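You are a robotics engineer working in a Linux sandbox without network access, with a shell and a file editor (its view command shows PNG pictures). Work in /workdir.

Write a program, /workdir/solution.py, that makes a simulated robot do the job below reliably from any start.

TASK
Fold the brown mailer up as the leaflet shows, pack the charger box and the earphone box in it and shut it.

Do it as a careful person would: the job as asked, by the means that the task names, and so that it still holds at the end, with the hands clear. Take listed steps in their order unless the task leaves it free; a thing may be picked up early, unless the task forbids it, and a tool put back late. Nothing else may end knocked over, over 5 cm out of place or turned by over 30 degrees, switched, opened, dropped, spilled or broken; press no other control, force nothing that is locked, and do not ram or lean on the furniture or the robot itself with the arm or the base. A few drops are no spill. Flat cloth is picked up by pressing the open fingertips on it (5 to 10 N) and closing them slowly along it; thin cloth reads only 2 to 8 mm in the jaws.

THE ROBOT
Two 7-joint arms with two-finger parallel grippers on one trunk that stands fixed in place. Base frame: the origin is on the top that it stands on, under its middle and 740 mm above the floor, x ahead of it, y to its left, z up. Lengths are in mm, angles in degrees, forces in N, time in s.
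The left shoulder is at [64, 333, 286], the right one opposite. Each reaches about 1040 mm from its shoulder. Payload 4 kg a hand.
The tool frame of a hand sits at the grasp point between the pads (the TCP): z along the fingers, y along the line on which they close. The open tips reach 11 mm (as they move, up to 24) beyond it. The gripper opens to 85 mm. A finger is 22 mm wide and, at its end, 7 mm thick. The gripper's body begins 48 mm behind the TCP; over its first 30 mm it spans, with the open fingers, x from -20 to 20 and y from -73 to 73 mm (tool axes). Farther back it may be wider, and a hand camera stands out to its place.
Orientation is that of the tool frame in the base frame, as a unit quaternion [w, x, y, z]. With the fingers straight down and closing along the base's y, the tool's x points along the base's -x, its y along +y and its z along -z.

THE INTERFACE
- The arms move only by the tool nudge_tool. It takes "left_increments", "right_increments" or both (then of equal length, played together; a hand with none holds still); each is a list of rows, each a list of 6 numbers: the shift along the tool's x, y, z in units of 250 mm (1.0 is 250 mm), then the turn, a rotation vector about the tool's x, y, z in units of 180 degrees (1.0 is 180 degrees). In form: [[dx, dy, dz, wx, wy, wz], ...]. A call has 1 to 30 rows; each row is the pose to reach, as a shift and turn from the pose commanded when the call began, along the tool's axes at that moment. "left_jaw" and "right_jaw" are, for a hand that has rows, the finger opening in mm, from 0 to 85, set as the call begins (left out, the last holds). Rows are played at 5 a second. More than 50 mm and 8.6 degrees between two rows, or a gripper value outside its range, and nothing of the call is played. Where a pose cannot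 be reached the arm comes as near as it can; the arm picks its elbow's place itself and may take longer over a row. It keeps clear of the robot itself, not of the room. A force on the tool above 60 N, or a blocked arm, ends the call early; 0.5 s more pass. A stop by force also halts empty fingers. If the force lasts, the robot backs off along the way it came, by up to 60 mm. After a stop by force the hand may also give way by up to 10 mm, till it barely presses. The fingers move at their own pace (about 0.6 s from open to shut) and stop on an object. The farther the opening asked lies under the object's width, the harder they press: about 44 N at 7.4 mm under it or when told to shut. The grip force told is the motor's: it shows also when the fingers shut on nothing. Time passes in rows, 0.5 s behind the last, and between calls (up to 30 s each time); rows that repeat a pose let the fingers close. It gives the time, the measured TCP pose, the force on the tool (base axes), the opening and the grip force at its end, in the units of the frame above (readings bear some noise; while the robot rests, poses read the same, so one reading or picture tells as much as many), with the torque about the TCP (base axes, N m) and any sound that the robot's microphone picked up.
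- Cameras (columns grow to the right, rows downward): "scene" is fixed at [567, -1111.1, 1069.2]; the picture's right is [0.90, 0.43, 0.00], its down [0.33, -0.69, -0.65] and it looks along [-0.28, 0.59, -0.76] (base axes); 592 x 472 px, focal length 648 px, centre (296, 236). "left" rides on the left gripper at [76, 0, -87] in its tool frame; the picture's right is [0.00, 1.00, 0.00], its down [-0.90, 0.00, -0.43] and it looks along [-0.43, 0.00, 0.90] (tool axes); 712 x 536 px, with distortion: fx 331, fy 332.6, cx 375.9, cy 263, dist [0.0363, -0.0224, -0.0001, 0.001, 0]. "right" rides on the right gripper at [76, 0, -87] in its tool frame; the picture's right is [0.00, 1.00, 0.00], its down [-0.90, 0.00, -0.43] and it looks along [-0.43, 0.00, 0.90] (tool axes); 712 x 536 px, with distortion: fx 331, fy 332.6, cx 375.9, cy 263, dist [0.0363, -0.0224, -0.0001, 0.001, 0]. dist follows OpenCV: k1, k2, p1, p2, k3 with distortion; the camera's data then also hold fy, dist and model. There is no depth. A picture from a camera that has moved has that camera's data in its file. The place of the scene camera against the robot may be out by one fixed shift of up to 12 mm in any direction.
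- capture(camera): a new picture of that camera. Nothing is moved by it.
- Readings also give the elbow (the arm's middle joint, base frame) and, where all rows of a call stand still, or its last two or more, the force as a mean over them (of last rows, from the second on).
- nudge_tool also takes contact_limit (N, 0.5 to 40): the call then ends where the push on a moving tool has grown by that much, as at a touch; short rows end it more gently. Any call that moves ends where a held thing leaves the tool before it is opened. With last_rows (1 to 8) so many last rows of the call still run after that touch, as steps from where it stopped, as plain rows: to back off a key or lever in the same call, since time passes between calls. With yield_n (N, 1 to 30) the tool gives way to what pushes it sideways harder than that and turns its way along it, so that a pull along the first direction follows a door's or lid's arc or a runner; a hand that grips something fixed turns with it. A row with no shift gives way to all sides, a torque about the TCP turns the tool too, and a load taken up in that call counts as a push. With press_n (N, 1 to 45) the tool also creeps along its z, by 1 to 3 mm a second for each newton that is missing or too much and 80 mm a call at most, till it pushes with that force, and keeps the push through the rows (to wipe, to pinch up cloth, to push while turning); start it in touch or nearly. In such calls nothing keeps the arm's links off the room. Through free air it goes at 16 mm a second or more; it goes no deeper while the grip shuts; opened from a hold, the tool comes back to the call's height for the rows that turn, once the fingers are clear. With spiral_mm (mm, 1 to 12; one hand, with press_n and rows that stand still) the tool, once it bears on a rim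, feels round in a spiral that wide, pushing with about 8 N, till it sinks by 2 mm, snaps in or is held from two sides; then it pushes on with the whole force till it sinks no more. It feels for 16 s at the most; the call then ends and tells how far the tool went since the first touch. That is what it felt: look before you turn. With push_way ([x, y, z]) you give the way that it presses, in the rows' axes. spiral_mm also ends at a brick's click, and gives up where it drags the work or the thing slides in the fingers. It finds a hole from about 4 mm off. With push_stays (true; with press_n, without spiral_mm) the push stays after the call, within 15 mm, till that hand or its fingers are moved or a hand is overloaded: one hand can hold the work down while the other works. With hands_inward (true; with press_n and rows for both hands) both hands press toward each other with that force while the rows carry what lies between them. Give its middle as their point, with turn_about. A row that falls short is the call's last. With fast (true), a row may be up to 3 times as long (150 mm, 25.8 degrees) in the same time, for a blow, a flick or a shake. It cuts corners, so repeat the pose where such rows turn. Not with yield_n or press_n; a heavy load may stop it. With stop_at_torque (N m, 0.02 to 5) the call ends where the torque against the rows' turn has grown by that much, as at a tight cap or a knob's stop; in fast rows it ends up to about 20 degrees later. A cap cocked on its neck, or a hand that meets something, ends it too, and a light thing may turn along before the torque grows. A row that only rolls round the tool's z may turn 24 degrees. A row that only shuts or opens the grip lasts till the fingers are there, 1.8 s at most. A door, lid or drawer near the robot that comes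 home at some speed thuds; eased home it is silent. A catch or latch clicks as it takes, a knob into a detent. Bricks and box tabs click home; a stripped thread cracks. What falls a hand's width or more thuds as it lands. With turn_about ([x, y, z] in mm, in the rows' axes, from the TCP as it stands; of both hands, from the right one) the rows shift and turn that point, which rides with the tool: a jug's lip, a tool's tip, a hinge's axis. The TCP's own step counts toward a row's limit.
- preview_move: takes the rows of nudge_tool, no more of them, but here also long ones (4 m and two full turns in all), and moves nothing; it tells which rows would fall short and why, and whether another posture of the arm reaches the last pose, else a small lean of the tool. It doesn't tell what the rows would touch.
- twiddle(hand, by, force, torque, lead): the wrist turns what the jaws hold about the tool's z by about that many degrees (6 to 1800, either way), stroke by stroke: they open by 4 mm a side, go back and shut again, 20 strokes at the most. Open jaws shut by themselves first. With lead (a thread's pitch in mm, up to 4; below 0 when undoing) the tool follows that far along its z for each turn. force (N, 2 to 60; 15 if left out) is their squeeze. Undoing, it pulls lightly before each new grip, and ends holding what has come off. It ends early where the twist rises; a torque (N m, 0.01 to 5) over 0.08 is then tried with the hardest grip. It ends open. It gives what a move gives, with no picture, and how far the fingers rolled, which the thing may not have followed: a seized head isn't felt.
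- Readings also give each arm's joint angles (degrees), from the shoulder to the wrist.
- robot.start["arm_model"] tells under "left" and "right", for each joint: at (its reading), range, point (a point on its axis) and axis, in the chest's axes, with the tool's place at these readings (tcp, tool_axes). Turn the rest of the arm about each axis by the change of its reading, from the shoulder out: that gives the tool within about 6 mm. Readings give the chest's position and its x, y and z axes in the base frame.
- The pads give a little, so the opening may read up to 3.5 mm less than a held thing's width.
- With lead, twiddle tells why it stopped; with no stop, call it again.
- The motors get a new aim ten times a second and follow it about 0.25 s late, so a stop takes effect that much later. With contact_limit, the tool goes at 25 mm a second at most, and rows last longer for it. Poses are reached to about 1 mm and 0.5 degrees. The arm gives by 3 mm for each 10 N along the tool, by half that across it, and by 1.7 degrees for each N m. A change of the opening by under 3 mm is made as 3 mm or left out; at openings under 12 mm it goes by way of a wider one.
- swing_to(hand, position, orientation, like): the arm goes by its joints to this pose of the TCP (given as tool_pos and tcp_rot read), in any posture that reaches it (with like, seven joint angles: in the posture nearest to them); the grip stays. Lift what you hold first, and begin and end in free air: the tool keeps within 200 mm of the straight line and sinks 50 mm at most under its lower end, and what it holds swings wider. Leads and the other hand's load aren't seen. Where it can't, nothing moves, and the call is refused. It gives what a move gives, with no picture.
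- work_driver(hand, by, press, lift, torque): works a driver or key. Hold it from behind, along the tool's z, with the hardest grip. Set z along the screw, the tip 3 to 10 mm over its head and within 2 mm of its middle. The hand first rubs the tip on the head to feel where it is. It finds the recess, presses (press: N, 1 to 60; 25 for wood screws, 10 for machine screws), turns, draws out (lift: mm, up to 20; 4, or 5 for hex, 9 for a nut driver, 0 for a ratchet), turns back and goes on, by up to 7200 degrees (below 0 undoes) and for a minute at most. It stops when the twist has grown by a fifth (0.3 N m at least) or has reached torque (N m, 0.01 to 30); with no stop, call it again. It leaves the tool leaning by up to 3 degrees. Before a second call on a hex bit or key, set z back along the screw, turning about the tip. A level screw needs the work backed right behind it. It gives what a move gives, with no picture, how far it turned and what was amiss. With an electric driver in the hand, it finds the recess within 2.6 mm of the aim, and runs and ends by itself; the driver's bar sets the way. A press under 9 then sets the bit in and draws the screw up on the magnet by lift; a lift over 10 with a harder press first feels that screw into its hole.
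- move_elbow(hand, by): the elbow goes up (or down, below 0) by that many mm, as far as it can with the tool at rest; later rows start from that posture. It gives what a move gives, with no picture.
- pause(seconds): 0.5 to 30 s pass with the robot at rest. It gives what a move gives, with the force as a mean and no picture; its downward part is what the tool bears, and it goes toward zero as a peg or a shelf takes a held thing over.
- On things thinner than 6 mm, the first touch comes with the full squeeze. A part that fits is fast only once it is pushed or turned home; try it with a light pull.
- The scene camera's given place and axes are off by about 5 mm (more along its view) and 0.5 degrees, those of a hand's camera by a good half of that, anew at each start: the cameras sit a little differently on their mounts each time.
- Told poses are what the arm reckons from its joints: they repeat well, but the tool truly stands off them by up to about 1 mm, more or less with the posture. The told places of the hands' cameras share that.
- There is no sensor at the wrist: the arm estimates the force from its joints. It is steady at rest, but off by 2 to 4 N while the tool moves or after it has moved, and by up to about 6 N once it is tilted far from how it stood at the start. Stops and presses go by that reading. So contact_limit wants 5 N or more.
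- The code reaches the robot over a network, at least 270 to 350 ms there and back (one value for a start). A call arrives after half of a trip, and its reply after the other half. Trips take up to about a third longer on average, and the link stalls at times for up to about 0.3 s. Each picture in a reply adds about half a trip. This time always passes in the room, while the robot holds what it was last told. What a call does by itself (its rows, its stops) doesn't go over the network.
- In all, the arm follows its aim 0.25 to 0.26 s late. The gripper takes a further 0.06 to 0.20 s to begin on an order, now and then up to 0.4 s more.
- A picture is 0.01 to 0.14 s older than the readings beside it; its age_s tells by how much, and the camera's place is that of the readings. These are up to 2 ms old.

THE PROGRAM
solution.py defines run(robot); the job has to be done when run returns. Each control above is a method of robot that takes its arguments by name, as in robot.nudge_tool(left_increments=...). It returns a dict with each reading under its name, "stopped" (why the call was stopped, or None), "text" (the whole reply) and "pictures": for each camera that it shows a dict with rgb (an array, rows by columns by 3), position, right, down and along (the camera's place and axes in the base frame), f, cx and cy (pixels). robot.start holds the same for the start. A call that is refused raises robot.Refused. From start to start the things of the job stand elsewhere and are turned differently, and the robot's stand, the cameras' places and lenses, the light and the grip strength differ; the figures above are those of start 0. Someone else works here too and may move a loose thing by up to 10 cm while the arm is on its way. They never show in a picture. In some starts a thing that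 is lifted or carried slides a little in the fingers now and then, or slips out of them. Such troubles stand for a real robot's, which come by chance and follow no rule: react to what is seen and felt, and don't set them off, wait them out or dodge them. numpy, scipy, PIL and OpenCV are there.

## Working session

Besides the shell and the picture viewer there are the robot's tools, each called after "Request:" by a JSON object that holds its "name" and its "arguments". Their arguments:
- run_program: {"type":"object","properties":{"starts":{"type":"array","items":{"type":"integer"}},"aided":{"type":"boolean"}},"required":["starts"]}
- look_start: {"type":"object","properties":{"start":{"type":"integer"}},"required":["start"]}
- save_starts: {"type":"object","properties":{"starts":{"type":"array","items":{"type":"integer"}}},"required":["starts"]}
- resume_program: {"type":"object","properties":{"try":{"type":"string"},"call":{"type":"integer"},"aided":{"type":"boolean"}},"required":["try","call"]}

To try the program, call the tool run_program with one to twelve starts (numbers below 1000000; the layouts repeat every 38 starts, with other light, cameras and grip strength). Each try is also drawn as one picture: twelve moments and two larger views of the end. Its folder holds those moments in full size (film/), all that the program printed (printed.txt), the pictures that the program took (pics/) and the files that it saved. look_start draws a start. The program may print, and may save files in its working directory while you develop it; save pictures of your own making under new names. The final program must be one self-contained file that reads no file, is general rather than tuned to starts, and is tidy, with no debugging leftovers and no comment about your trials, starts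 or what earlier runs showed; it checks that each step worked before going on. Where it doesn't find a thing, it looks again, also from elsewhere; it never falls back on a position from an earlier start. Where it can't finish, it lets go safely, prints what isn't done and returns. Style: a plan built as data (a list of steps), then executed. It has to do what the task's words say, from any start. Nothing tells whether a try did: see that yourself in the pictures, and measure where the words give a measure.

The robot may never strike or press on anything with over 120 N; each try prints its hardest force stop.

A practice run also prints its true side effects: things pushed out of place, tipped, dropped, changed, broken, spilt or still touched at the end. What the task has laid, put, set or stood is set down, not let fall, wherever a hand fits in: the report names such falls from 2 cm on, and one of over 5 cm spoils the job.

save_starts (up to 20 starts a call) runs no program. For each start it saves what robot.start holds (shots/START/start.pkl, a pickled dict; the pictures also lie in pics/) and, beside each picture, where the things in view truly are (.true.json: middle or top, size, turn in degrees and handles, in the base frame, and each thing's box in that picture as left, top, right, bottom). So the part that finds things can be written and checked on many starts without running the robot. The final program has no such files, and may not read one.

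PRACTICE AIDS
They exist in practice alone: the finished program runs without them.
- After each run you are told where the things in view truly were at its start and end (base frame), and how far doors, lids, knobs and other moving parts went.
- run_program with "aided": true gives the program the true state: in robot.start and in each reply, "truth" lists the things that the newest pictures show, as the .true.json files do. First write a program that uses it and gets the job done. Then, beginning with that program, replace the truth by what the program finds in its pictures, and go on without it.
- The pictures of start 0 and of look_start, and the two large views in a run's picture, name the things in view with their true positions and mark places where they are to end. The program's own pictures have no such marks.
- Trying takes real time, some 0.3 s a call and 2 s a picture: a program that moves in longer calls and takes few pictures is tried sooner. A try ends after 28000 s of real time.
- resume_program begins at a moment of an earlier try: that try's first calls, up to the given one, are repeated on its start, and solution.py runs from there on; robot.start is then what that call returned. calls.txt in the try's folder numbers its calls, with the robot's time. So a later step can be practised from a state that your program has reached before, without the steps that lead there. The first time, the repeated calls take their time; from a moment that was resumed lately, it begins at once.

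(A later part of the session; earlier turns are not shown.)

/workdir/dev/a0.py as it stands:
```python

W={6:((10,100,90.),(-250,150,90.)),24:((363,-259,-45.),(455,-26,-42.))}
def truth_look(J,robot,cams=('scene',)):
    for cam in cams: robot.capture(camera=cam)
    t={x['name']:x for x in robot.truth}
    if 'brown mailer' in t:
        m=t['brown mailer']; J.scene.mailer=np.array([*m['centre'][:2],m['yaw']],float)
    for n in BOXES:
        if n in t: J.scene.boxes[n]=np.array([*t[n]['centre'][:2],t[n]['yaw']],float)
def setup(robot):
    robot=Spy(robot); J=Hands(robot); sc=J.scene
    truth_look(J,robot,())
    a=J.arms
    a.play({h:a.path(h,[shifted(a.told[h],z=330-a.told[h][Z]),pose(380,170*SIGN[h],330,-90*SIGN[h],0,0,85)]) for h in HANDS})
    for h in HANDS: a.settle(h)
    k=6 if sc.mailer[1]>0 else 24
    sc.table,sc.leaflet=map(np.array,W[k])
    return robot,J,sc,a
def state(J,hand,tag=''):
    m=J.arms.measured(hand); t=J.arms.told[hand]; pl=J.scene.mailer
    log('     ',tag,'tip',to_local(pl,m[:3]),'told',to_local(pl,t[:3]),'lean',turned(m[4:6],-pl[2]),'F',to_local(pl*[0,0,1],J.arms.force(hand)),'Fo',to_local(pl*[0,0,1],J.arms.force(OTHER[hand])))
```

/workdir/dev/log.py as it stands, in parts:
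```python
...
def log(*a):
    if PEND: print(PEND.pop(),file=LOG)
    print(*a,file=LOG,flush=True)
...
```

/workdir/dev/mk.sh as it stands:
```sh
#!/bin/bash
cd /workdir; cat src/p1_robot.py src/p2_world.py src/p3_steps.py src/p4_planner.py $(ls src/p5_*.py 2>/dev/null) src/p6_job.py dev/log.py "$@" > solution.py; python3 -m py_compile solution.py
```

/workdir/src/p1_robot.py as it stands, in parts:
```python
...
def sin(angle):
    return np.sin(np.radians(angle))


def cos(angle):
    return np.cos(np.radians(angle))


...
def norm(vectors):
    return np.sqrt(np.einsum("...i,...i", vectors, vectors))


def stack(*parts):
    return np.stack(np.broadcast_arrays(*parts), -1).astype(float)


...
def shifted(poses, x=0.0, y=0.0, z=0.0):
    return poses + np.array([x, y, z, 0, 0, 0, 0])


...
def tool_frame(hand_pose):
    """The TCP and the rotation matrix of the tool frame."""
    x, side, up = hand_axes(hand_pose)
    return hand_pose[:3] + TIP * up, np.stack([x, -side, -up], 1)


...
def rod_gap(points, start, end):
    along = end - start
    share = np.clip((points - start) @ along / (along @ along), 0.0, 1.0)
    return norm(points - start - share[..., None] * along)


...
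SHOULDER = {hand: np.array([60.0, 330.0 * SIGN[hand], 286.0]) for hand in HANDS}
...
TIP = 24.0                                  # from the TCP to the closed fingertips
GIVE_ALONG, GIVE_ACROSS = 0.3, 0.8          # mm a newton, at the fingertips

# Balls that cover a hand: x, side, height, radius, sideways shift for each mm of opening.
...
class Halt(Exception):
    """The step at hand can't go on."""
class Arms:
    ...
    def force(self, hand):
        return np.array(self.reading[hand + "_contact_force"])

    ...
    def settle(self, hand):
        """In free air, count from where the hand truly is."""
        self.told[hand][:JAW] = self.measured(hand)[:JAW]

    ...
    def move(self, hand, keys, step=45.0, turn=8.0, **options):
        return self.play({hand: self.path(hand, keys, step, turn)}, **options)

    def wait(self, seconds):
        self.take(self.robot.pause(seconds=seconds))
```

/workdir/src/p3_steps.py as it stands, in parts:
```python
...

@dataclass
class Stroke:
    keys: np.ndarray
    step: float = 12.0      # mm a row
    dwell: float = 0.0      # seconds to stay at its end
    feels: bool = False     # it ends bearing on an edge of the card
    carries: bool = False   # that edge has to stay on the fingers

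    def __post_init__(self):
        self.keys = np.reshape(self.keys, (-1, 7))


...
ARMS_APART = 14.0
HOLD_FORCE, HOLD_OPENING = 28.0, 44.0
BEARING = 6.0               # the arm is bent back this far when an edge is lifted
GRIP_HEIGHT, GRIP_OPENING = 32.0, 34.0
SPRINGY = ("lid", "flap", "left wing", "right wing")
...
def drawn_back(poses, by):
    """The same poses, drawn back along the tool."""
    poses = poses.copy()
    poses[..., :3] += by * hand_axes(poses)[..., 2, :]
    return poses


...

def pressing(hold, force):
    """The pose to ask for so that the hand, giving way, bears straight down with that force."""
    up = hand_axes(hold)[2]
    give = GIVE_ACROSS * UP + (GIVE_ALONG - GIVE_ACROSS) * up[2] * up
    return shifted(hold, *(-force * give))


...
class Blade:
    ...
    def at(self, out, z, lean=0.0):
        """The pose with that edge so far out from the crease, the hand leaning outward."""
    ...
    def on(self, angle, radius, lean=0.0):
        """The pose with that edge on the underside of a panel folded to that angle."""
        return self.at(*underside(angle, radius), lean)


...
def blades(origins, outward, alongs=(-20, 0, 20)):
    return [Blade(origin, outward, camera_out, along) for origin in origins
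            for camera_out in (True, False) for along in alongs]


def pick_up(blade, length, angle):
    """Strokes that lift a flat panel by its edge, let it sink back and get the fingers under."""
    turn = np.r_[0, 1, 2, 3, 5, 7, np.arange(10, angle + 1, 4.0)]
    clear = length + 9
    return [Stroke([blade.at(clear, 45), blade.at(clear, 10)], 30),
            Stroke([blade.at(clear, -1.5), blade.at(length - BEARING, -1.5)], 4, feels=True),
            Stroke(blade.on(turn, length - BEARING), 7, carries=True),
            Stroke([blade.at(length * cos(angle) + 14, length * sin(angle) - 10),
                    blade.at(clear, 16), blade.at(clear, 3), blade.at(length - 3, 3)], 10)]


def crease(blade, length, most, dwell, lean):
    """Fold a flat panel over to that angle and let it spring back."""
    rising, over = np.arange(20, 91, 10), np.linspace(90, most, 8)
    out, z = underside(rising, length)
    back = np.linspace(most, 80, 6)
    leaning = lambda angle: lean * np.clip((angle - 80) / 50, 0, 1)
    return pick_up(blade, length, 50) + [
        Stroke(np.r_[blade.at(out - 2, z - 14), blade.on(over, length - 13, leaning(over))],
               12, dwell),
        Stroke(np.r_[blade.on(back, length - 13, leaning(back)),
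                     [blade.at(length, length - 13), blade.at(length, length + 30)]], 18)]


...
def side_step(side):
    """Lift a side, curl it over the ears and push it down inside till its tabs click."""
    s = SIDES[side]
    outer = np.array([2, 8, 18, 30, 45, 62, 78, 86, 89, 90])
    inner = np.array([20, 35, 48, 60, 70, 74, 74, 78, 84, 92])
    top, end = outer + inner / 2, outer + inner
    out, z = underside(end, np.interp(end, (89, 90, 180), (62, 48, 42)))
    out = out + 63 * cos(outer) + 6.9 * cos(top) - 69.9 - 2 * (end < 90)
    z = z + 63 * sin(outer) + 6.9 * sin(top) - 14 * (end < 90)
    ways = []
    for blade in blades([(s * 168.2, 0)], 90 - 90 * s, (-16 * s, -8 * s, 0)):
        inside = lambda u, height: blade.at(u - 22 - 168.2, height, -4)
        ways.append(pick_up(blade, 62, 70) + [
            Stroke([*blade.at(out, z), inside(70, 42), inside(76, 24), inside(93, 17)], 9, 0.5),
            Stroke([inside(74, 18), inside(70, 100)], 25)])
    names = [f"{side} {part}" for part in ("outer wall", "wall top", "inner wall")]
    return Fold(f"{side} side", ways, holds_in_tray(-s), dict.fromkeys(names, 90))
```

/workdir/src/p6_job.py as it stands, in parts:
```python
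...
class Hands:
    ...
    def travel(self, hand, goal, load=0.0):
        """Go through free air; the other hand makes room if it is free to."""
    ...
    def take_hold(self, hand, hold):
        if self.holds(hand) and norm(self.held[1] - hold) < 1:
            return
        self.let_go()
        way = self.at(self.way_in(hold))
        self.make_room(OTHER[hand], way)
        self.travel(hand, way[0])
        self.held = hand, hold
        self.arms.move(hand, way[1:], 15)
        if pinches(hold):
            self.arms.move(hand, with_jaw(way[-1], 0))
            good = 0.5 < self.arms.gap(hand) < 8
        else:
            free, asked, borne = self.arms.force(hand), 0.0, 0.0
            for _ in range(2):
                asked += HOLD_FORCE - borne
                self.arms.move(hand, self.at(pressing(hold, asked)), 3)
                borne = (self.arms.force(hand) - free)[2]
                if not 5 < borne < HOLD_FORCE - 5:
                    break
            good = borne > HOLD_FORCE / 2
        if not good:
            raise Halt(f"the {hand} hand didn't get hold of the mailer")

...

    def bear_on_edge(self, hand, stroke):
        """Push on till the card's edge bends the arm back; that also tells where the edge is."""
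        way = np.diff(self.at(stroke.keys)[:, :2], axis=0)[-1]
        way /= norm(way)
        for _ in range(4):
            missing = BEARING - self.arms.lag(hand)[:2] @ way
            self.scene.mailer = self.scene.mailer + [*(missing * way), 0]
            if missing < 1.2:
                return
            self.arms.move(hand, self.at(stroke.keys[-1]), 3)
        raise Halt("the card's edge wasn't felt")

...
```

Request:
{"name": "resume_program", "arguments": {"try": "018_start6", "call": 11, "aided": true}}

```text
start 6: the program ran to its end; ended at 78 s after 16 calls; force stops 0; side effects: ml box is still touched; ml box front is still touched; picture: runs/019_start6/film.png
truly, at the start (base frame, mm): brown mailer middle [224.0, 64.0, 2.0], turned 57.0 degrees; charger box middle [18.0, -229.0, 10.0], turned 14.0 degrees; brown mailer inside top [221.0, 67.0, 3.0], turned 57.0 degrees; earphone box middle [182.0, 334.0, 9.0], turned 122.0 degrees; brown mailer right inner wall middle [332.0, 231.0, 2.0], turned to 0.0 degrees (shut 90.0, open 0.0); brown mailer right wall top middle [314.0, 203.0, 2.0], turned to 0.0 degrees (shut 90.0, open 0.0); brown mailer right outer wall middle [295.0, 173.0, 2.0], turned to -0.0 degrees (shut 90.0, open 0.0); brown mailer front wall middle [297.0, 17.0, 2.0], turned to 0.0 degrees (shut 90.0, open 0.0); brown mailer right front ear middle [362.0, 118.0, 2.0], turned to -0.0 degrees (shut 90.0, open 0.0); brown mailer right back ear middle [216.0, 212.0, 2.0], turned to 0.0 degrees (shut 90.0, open 0.0); brown mailer left front ear middle [231.0, -83.0, 2.0], turned to -0.0 degrees (shut 90.0, open 0.0); brown mailer left outer wall middle [153.0, -45.0, 2.0], turned to -0.0 degrees (shut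 90.0, open 0.0); brown mailer right lid wing middle [137.0, 252.0, 2.0], turned to 0.0 degrees (shut 90.0, open 0.0); brown mailer left wall top middle [134.0, -74.0, 2.0], turned to 0.0 degrees (shut 90.0, open 0.0); brown mailer back wall middle [150.0, 112.0, 2.0], turned to -0.0 degrees (shut 90.0, open 0.0); brown mailer left inner wall middle [115.0, -103.0, 2.0], turned to 0.0 degrees (shut 90.0, open 0.0)
truly, at the end (base frame, mm): brown mailer middle [223.0, 66.0, 2.0], turned 57.0 degrees; charger box middle [18.0, -229.0, 10.0], turned 14.0 degrees; brown mailer inside top [220.0, 68.0, 3.0], turned 57.0 degrees; brown mailer front wall middle [297.0, 19.0, 5.0], turned to 6.1 degrees (shut 90.0, open 0.0); brown mailer back wall middle [149.0, 114.0, 2.0], turned to 0.1 degrees (shut 90.0, open 0.0); brown mailer right front ear middle [361.0, 120.0, 5.0], turned to -0.0 degrees (shut 90.0, open 0.0); brown mailer left back ear middle [85.0, 12.0, 2.0], turned to 0.1 degrees (shut 90.0, open 0.0); brown mailer left outer wall middle [153.0, -43.0, 2.0], turned to 0.1 degrees (shut 90.0, open 0.0); brown mailer left wall top middle [134.0, -72.0, 2.0], turned to -0.0 degrees (shut 90.0, open 0.0); brown mailer left front ear middle [231.0, -81.0, 5.0], turned to 0.0 degrees (shut 90.0, open 0.0); brown mailer lid middle [76.0, 161.0, 2.0], turned to -0.0 degrees (shut 90.0, open 0.0); brown mailer right outer wall middle [293.0, 176.0, 2.0], turned to 0.0 degrees (shut 90.0, open 0.0); brown mailer left lid wing middle [16.0, 68.0, 2.0], turned to -0.0 degrees (shut 90.0, open 0.0); brown mailer left inner wall middle [115.0, -101.0, 2.0], turned to -0.0 degrees (shut 90.0, open 0.0); brown mailer right wall top middle [312.0, 205.0, 2.0], turned to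 -0.0 degrees (shut 90.0, open 0.0); brown mailer right inner wall middle [331.0, 234.0, 2.0], turned to -0.0 degrees (shut 90.0, open 0.0)
truly, parts that move: brown mailer right inner wall turns from 90 (shut) to 0 (open) degrees: 0 at the start, 0 to 0 on the way, -0 at the end; brown mailer right wall top turns from 90 (shut) to 0 (open) degrees: 0 at the start, 0 to 0 on the way, -0 at the end; brown mailer right outer wall turns from 90 (shut) to 0 (open) degrees: -0 at the start, -0 to -0 on the way, 0 at the end; brown mailer front wall turns from 90 (shut) to 0 (open) degrees: 0 at the start, 0 to 6.1 on the way, 6.1 at the end; brown mailer right front ear turns from 90 (shut) to 0 (open) degrees: -0 at the start, -0 to -0 on the way, -0 at the end; brown mailer right back ear turns from 90 (shut) to 0 (open) degrees: 0 at the start, 0 to 0 on the way, 0 at the end; brown mailer left front ear turns from 90 (shut) to 0 (open) degrees: -0 at the start, -0 to -0 on the way, 0 at the end; brown mailer left outer wall turns from 90 (shut) to 0 (open) degrees: -0 at the start, -0 to 0.1 on the way, 0.1 at the end
[  45.5 -129.4    1. ] yaw -89.9 [-0.2  1.2] [ 2.5 -6.  -0.7] [-0.11, -0.12, -0.2] [0.4] M224,66,2 y57 t0
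[  45.5 -129.4    0.9] yaw -89.9 [-0.2  1.2] [ 2.5 -5.9 -0.7] [-0.09, -0.12, -0.21] [0.4] M224,66,2 y57 t0
[  45.5 -129.3    1.5] yaw -89.9 [-0.2  1.1] [ 2.4 -4.5 -1.1] [-0.09, -0.14, -0.14] [0.9] M224,66,2 y57 t0
[  45.6 -129.3    2.1] yaw -89.9 [-0.2  1.1] [ 2.6 -4.2 -1.4] [-0.1, -0.17, -0.13] [1.4] M223,66,2 y57 t0 F=1
[  45.6 -129.3    2.6] yaw -89.9 [-0.2  1.1] [ 2.5 -4.  -2.2] [-0.12, -0.18, -0.11] [1.8] M223,66,2 y57 t0 F=1
[  45.7 -129.2    2.7] yaw -89.9 [-0.2  1.1] [ 2.5 -4.4 -2.3] [-0.12, -0.17, -0.11] [2.0] M223,66,2 y57 t0 F=2
[  45.4 -129.     3.4] yaw -89.9 [-0.2  1.1] [ 2.4 -4.1 -2.3] [-0.1, -0.19, -0.12] [2.6] M223,66,2 y57 t0 F=2
[  45.4 -128.9    3.8] yaw -89.9 [-0.2  1.1] [ 2.5 -4.1 -2.4] [-0.13, -0.17, -0.12] [3.0] M223,66,2 y57 t0 F=3
[  45.5 -129.2    4.1] yaw -89.9 [-0.2  1.1] [ 2.4 -4.1 -2.3] [-0.1, -0.19, -0.11] [3.3] M223,66,2 y57 t0 F=3
[  45.5 -129.2    4.4] yaw -89.9 [-0.2  1.1] [ 2.5 -4.1 -2.5] [-0.13, -0.19, -0.11] [3.6] M223,66,2 y57 t0 F=3
[  45.3 -128.5    5. ] yaw -89.9 [-0.2  1.1] [ 2.5 -4.  -2.5] [-0.11, -0.19, -0.12] [4.0] M223,66,2 y57 t0 F=4
[  45.3 -128.5    5.5] yaw -89.9 [-0.2  1.1] [ 2.3 -4.  -2.7] [-0.11, -0.18, -0.12] [4.4] M223,66,2 y57 t0 F=4
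[  45.7 -128.6    5.9] yaw -89.9 [-0.2  1.1] [ 2.4 -4.2 -2.6] [-0.1, -0.17, -0.12] [4.7] M223,66,2 y57 t0 F=4
[  45.8 -128.5    6.3] yaw -89.9 [-0.2  1.1] [ 2.4 -4.1 -2.7] [-0.12, -0.19, -0.11] [5.1] M223,66,2 y57 t0 F=5
[  45.4 -128.4    7.4] yaw -89.9 [-0.2  1.1] [ 2.  -3.1 -3.5] [-0.15, -0.33, -0.22] [6.1] M223,66,2 y57 t0 F=6
```

```bash
cd /workdir
python3 - <<'E'
p='/workdir/src/p3_steps.py'; s=open(p).read()
a=s.index("def pressing("); b=s.index("@dataclass\nclass Blade")
s=s[:a]+'''def pressing(hand, hold, depth):
    """The pose to ask for so that the arm, giving way by that depth, bears straight down."""
    outward = hold[:2] - SHOULDER[hand][:2]
    return shifted(hold, *(-0.3 * depth * outward / norm(outward)), -depth)


'''+s[b:]
s=s.replace('''    feels: bool = False     # it ends bearing on an edge of the card
    carries: bool = False   # that edge has to stay on the fingers
''','''    bears: float = None     # the heading in which it bears on an edge of the card
''')
s=s.replace('''BEARING = 6.0               # the arm is bent back this far when an edge is lifted
''','''EDGE_FORCE = 14.0           # enough for friction to lift a panel against its crease
''').replace("HOLD_FORCE, HOLD_OPENING = 28.0","HOLD_FORCE, HOLD_OPENING = 34.0")
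a=s.index("    turn = np.r_[0, 1, 2"); b=s.index("            Stroke([blade.at(length * cos(angle) + 14")
s=s[:a]+'''    turn = np.r_[0, 0, 0, 0, 1, 2, 4, np.arange(7, angle + 1, 3.5)]
    clear = length + 10
    return [Stroke([blade.at(clear, 45), blade.at(clear, 10)], 30),
            Stroke([blade.at(clear, -1), blade.at(length, -1)], 4),
            Stroke(shifted(blade.on(turn, length), z=-1), bears=blade.outward + 180),
'''+s[b:]
s=s.replace("length * cos(angle) + 14, length * sin(angle) - 10","length * cos(angle) + 20, length * sin(angle) - 4")
s=s.replace("blade.at(clear, 16), blade.at(clear, 3), blade.at(length - 3, 3)], 10)]","blade.at(clear, 16)], 10),\n            Stroke([blade.at(clear, 2), blade.at(length - 3, 2)], 8)]")
s=s.replace("pick_up(blade, length, 50)","pick_up(blade, length, 42)")
s=s.replace("blades([(s * 168.2, 0)]","blades([(s * 164.7, 0)]").replace("pick_up(blade, 62, 70)","pick_up(blade, 65.3, 63)").replace("- 69.9 - 2","- 66.4 - 2").replace("u - 22 - 168.2","u - 22 - 164.7")
open(p,'w').write(s)
p='/workdir/src/p1_robot.py'; s=open(p).read()
s=s.replace("GIVE_ALONG, GIVE_ACROSS = 0.3, 0.8          # mm a newton, at the fingertips\n","")
s=s.replace('''    def wait(self''','''    def push(self, hand, keys, way, force, **options):
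        """Go through the keys while pushing that way with that force."""
        way = tool_frame(self.told[hand])[1].T @ way
        stopped = self.move(hand, keys, press_n=force, push_way=way.tolist(), **options)
        self.settle(hand)
        return stopped

    def wait(self''')
open(p,'w').write(s)
p='/workdir/src/p6_job.py'; s=open(p).read()
a=s.index("            free, asked, borne"); b=s.index("            good = borne")
s=s[:a]+'''            free, depth = self.arms.force(hand), 9.0
            for _ in range(3):
                self.arms.move(hand, pressing(hand, self.at(hold), depth), 3)
                borne = (self.arms.force(hand) - free)[2]
                if not 3 < borne < HOLD_FORCE - 5:
                    break
                depth = min(depth * HOLD_FORCE / borne, depth + 12)
'''+s[b:]
a=s.index("    def bear_on_edge")
s=s[:a]+'''    def lift_edge(self, hand, stroke):
        keys, way = self.at(stroke.keys), self.scene.mailer[2] + stroke.bears
        stopped = self.arms.push(hand, keys, stack(cos(way), sin(way), 0), EDGE_FORCE)
        log('   edge miss', self.arms.told[hand][:3] - keys[-1][:3], rod_gap(self.arms.told[hand][:3], keys[-4][:3], (2 * keys[-1] - keys[-4])[:3]))
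        if rod_gap(self.arms.told[hand][:3], keys[-4][:3], (2 * keys[-1] - keys[-4])[:3]) > 9:
            return "the card's edge slipped off the fingers"
        return stopped

    def work(self, hand, strokes):
        self.travel(hand, self.at(strokes[0].keys[0]))
        for stroke in strokes:
            if stroke.bears is None:
                trouble = self.arms.move(hand, self.at(stroke.keys), stroke.step)
            else:
                trouble = self.lift_edge(hand, stroke)
            if trouble:
                self.arms.move(hand, drawn_back(self.arms.told[hand], 40))
                raise Halt(trouble)
            if stroke.dwell:
                self.arms.wait(stroke.dwell)
'''
open(p,'w').write(s)
E
dev/mk.sh dev/a0.py dev/a1.py
```

```text
(no output)
```

Request:
{"name": "run_program", "arguments": {"starts": [6,24], "aided": true}}

```text
start 6: the program ran to its end; ended at 420 s after 184 calls; force stops 0; side effects: ml earphones on the floor; ml box front is still touched; ml box flap is still touched; picture: runs/020_start6/film.png
truly, at the start (base frame, mm): brown mailer middle [224.0, 64.0, 2.0], turned 57.0 degrees; charger box middle [18.0, -229.0, 10.0], turned 14.0 degrees; brown mailer inside top [221.0, 67.0, 3.0], turned 57.0 degrees; earphone box middle [182.0, 334.0, 9.0], turned 122.0 degrees; brown mailer right inner wall middle [332.0, 231.0, 2.0], turned to 0.0 degrees (shut 90.0, open 0.0); brown mailer right wall top middle [314.0, 203.0, 2.0], turned to 0.0 degrees (shut 90.0, open 0.0); brown mailer right outer wall middle [295.0, 173.0, 2.0], turned to -0.0 degrees (shut 90.0, open 0.0); brown mailer front wall middle [297.0, 17.0, 2.0], turned to 0.0 degrees (shut 90.0, open 0.0); brown mailer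 right front ear middle [362.0, 118.0, 2.0], turned to -0.0 degrees (shut 90.0, open 0.0); brown mailer right back ear middle [216.0, 212.0, 2.0], turned to 0.0 degrees (shut 90.0, open 0.0); brown mailer left front ear middle [231.0, -83.0, 2.0], turned to -0.0 degrees (shut 90.0, open 0.0); brown mailer left outer wall middle [153.0, -45.0, 2.0], turned to -0.0 degrees (shut 90.0, open 0.0); brown mailer right lid wing middle [137.0, 252.0, 2.0], turned to 0.0 degrees (shut 90.0, open 0.0); brown mailer left wall top middle [134.0, -74.0, 2.0], turned to 0.0 degrees (shut 90.0, open 0.0); brown mailer back wall middle [150.0, 112.0, 2.0], turned to -0.0 degrees (shut 90.0, open 0.0); brown mailer left inner wall middle [115.0, -103.0, 2.0], turned to 0.0 degrees (shut 90.0, open 0.0)
truly, at the end (base frame, mm): brown mailer middle [279.0, 325.0, 7.0], turned 90.0 degrees; charger box middle [18.0, -229.0, 10.0], turned 14.0 degrees; brown mailer inside top [275.0, 325.0, 9.0], turned 90.0 degrees; earphone box middle [503.0, 550.0, -731.0], turned -84.0 degrees; brown mailer left front ear middle [311.0, 223.0, 40.0], turned to 72.5 degrees (shut 90.0, open 0.0); brown mailer front wall middle [335.0, 325.0, 41.0], turned to 87.9 degrees (shut 90.0, open 0.0); brown mailer left outer wall middle [279.0, 195.0, 7.0], turned to -0.6 degrees (shut 90.0, open 0.0); brown mailer right inner wall middle [278.0, 520.0, 20.0], turned to 30.6 degrees (shut 90.0, open 0.0); brown mailer right wall top middle [279.0, 490.0, 5.0], turned to 1.4 degrees (shut 90.0, open 0.0); brown mailer right front ear middle [310.0, 422.0, 40.0], turned to 85.2 degrees (shut 90.0, open 0.0); brown mailer left wall top middle [279.0, 160.0, 7.0], turned to 0.3 degrees (shut 90.0, open 0.0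); brown mailer right outer wall middle [279.0, 455.0, 6.0], turned to -2.1 degrees (shut 90.0, open 0.0); brown mailer left inner wall middle [279.0, 126.0, 7.0], turned to -0.0 degrees (shut 90.0, open 0.0); brown mailer left back ear middle [192.0, 205.0, 4.0], turned to 1.0 degrees (shut 90.0, open 0.0); brown mailer back wall middle [191.0, 325.0, 3.0], turned to -1.5 degrees (shut 90.0, open 0.0); brown mailer right back ear middle [192.0, 445.0, 4.0], turned to 1.2 degrees (shut 90.0, open 0.0)
truly, parts that move: brown mailer right inner wall turns from 90 (shut) to 0 (open) degrees: 0 at the start, -0.2 to 66.4 on the way, 30.6 at the end; brown mailer right wall top turns from 90 (shut) to 0 (open) degrees: 0 at the start, -0.2 to 14 on the way, 1.4 at the end; brown mailer right outer wall turns from 90 (shut) to 0 (open) degrees: -0 at the start, -2.1 to 4.3 on the way, -2.1 at the end; brown mailer front wall turns from 90 (shut) to 0 (open) degrees: 0 at the start, 0 to 161.2 on the way, 87.9 at the end; brown mailer right front ear turns from 90 (shut) to 0 (open) degrees: -0 at the start, -78.8 to 149.8 on the way, 85.2 at the end; brown mailer right back ear turns from 90 (shut) to 0 (open) degrees: 0 at the start, 0 to 2.3 on the way, 1.2 at the end; brown mailer left front ear turns from 90 (shut) to 0 (open) degrees: -0 at the start, -78.8 to 159.2 on the way, 72.5 at the end; brown mailer left outer wall turns from 90 (shut) to 0 (open) degrees: -0 at the start, -0.6 to 3.1 on the way, -0.6 at the end
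HALT right side the card's edge slipped off the fingers

start 24: the program ran to its end; ended at 212 s after 86 calls; force stops 0; side effects: ml box is still touched; picture: runs/020_start24/film.png
truly, at the start (base frame, mm): brown mailer middle [256.0, -310.0, 2.0], turned -117.0 degrees; charger box middle [102.0, 70.0, 10.0], turned -137.0 degrees; brown mailer inside top [260.0, -311.0, 3.0], turned -117.0 degrees; earphone box middle [551.0, -562.0, 9.0], turned 72.0 degrees; mailer leaflet middle [455.0, -26.0, 133.0], turned -42.0 degrees; brown mailer right lid wing middle [362.0, -487.0, 2.0], turned to 0.0 degrees (shut 90.0, open 0.0); brown mailer tuck flap middle [485.0, -426.0, 2.0], turned to -0.0 degrees (shut 90.0, open 0.0); brown mailer right back ear middle [279.0, -456.0, 2.0], turned to 0.0 degrees (shut 90.0, open 0.0); brown mailer lid middle [412.0, -389.0, 2.0], turned to -0.0 degrees (shut 90.0, open 0.0); brown mailer left inner wall middle [346.0, -132.0, 2.0], turned to 0.0 degrees (shut 90.0, open 0.0); brown mailer back wall middle [335.0, -350.0, 2.0], turned to -0.0 degrees (shut 90.0, open 0.0); brown mailer left wall top middle [331.0, -163.0, 2.0], turned to 0.0 degrees (shut 90.0, open 0.0); brown mailer right inner wall middle [166.0, -487.0, 2.0], turned to 0.0 degrees (shut 90.0, open 0.0); brown mailer right wall top middle [181.0, -457.0, 2.0], turned to 0.0 degrees (shut 90.0, open 0.0); brown mailer left back ear middle [388.0, -242.0, 2.0], turned to 0.0 degrees (shut 90.0, open 0.0); brown mailer right outer wall middle [197.0, -426.0, 2.0], turned to -0.0 degrees (shut 90.0, open 0.0)
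truly, at the end (base frame, mm): brown mailer middle [278.0, -399.0, 2.0], turned -74.0 degrees; charger box middle [102.0, 70.0, 10.0], turned -137.0 degrees; brown mailer inside top [282.0, -397.0, 3.0], turned -74.0 degrees; earphone box middle [551.0, -562.0, 9.0], turned 72.0 degrees; brown mailer back wall middle [363.0, -375.0, 2.0], turned to 0.2 degrees (shut 90.0, open 0.0); brown mailer left outer wall middle [243.0, -273.0, 2.0], turned to 0.0 degrees (shut 90.0, open 0.0); brown mailer left back ear middle [329.0, -260.0, 2.0], turned to 0.3 degrees (shut 90.0, open 0.0); brown mailer right front ear middle [227.0, -537.0, 2.0], turned to 0.3 degrees (shut 90.0, open 0.0); brown mailer front wall middle [193.0, -422.0, 2.0], turned to -0.0 degrees (shut 90.0, open 0.0); brown mailer left wall top middle [233.0, -240.0, 2.0], turned to 0.0 degrees (shut 90.0, open 0.0); brown mailer left front ear middle [162.0, -306.0, 2.0], turned to 0.0 degrees (shut 90.0, open 0.0); brown mailer left lid wing middle [423.0, -271.0, 25.0], turned to 99.0 degrees (shut 90.0, open 0.0); brown mailer right outer wall middle [313.0, -524.0, 2.0], turned to 0.5 degrees (shut 90.0, open 0.0); brown mailer lid middle [446.0, -351.0, 2.0], turned to -0.2 degrees (shut 90.0, open 0.0); brown mailer left inner wall middle [224.0, -207.0, 2.0], turned to -0.0 degrees (shut 90.0, open 0.0); brown mailer right wall top middle [322.0, -557.0, 2.0], turned to -0.0 degrees (shut 90.0, open 0.0)
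truly, parts that move: brown mailer right lid wing turns from 90 (shut) to 0 (open) degrees: 0 at the start, 0 to 172 on the way, 101 at the end; brown mailer tuck flap turns from 90 (shut) to 0 (open) degrees: -0 at the start, -0 to 121.3 on the way, 61.1 at the end; brown mailer right back ear turns from 90 (shut) to 0 (open) degrees: 0 at the start, 0 to 0.2 on the way, 0.2 at the end; brown mailer lid turns from 90 (shut) to 0 (open) degrees: -0 at the start, -0.2 to 0.2 on the way, -0.2 at the end; brown mailer left inner wall turns from 90 (shut) to 0 (open) degrees: 0 at the start, 0 to 0 on the way, -0 at the end; brown mailer back wall turns from 90 (shut) to 0 (open) degrees: -0 at the start, -0.1 to 0.2 on the way, 0.2 at the end; brown mailer left wall top turns from 90 (shut) to 0 (open) degrees: 0 at the start, 0 to 0 on the way, 0 at the end; brown mailer right inner wall turns from 90 (shut) to 0 (open) degrees: 0 at the start, 0 to 0 on the way, 0 at the end
HALT front wall the card's edge slipped off the fingers
```

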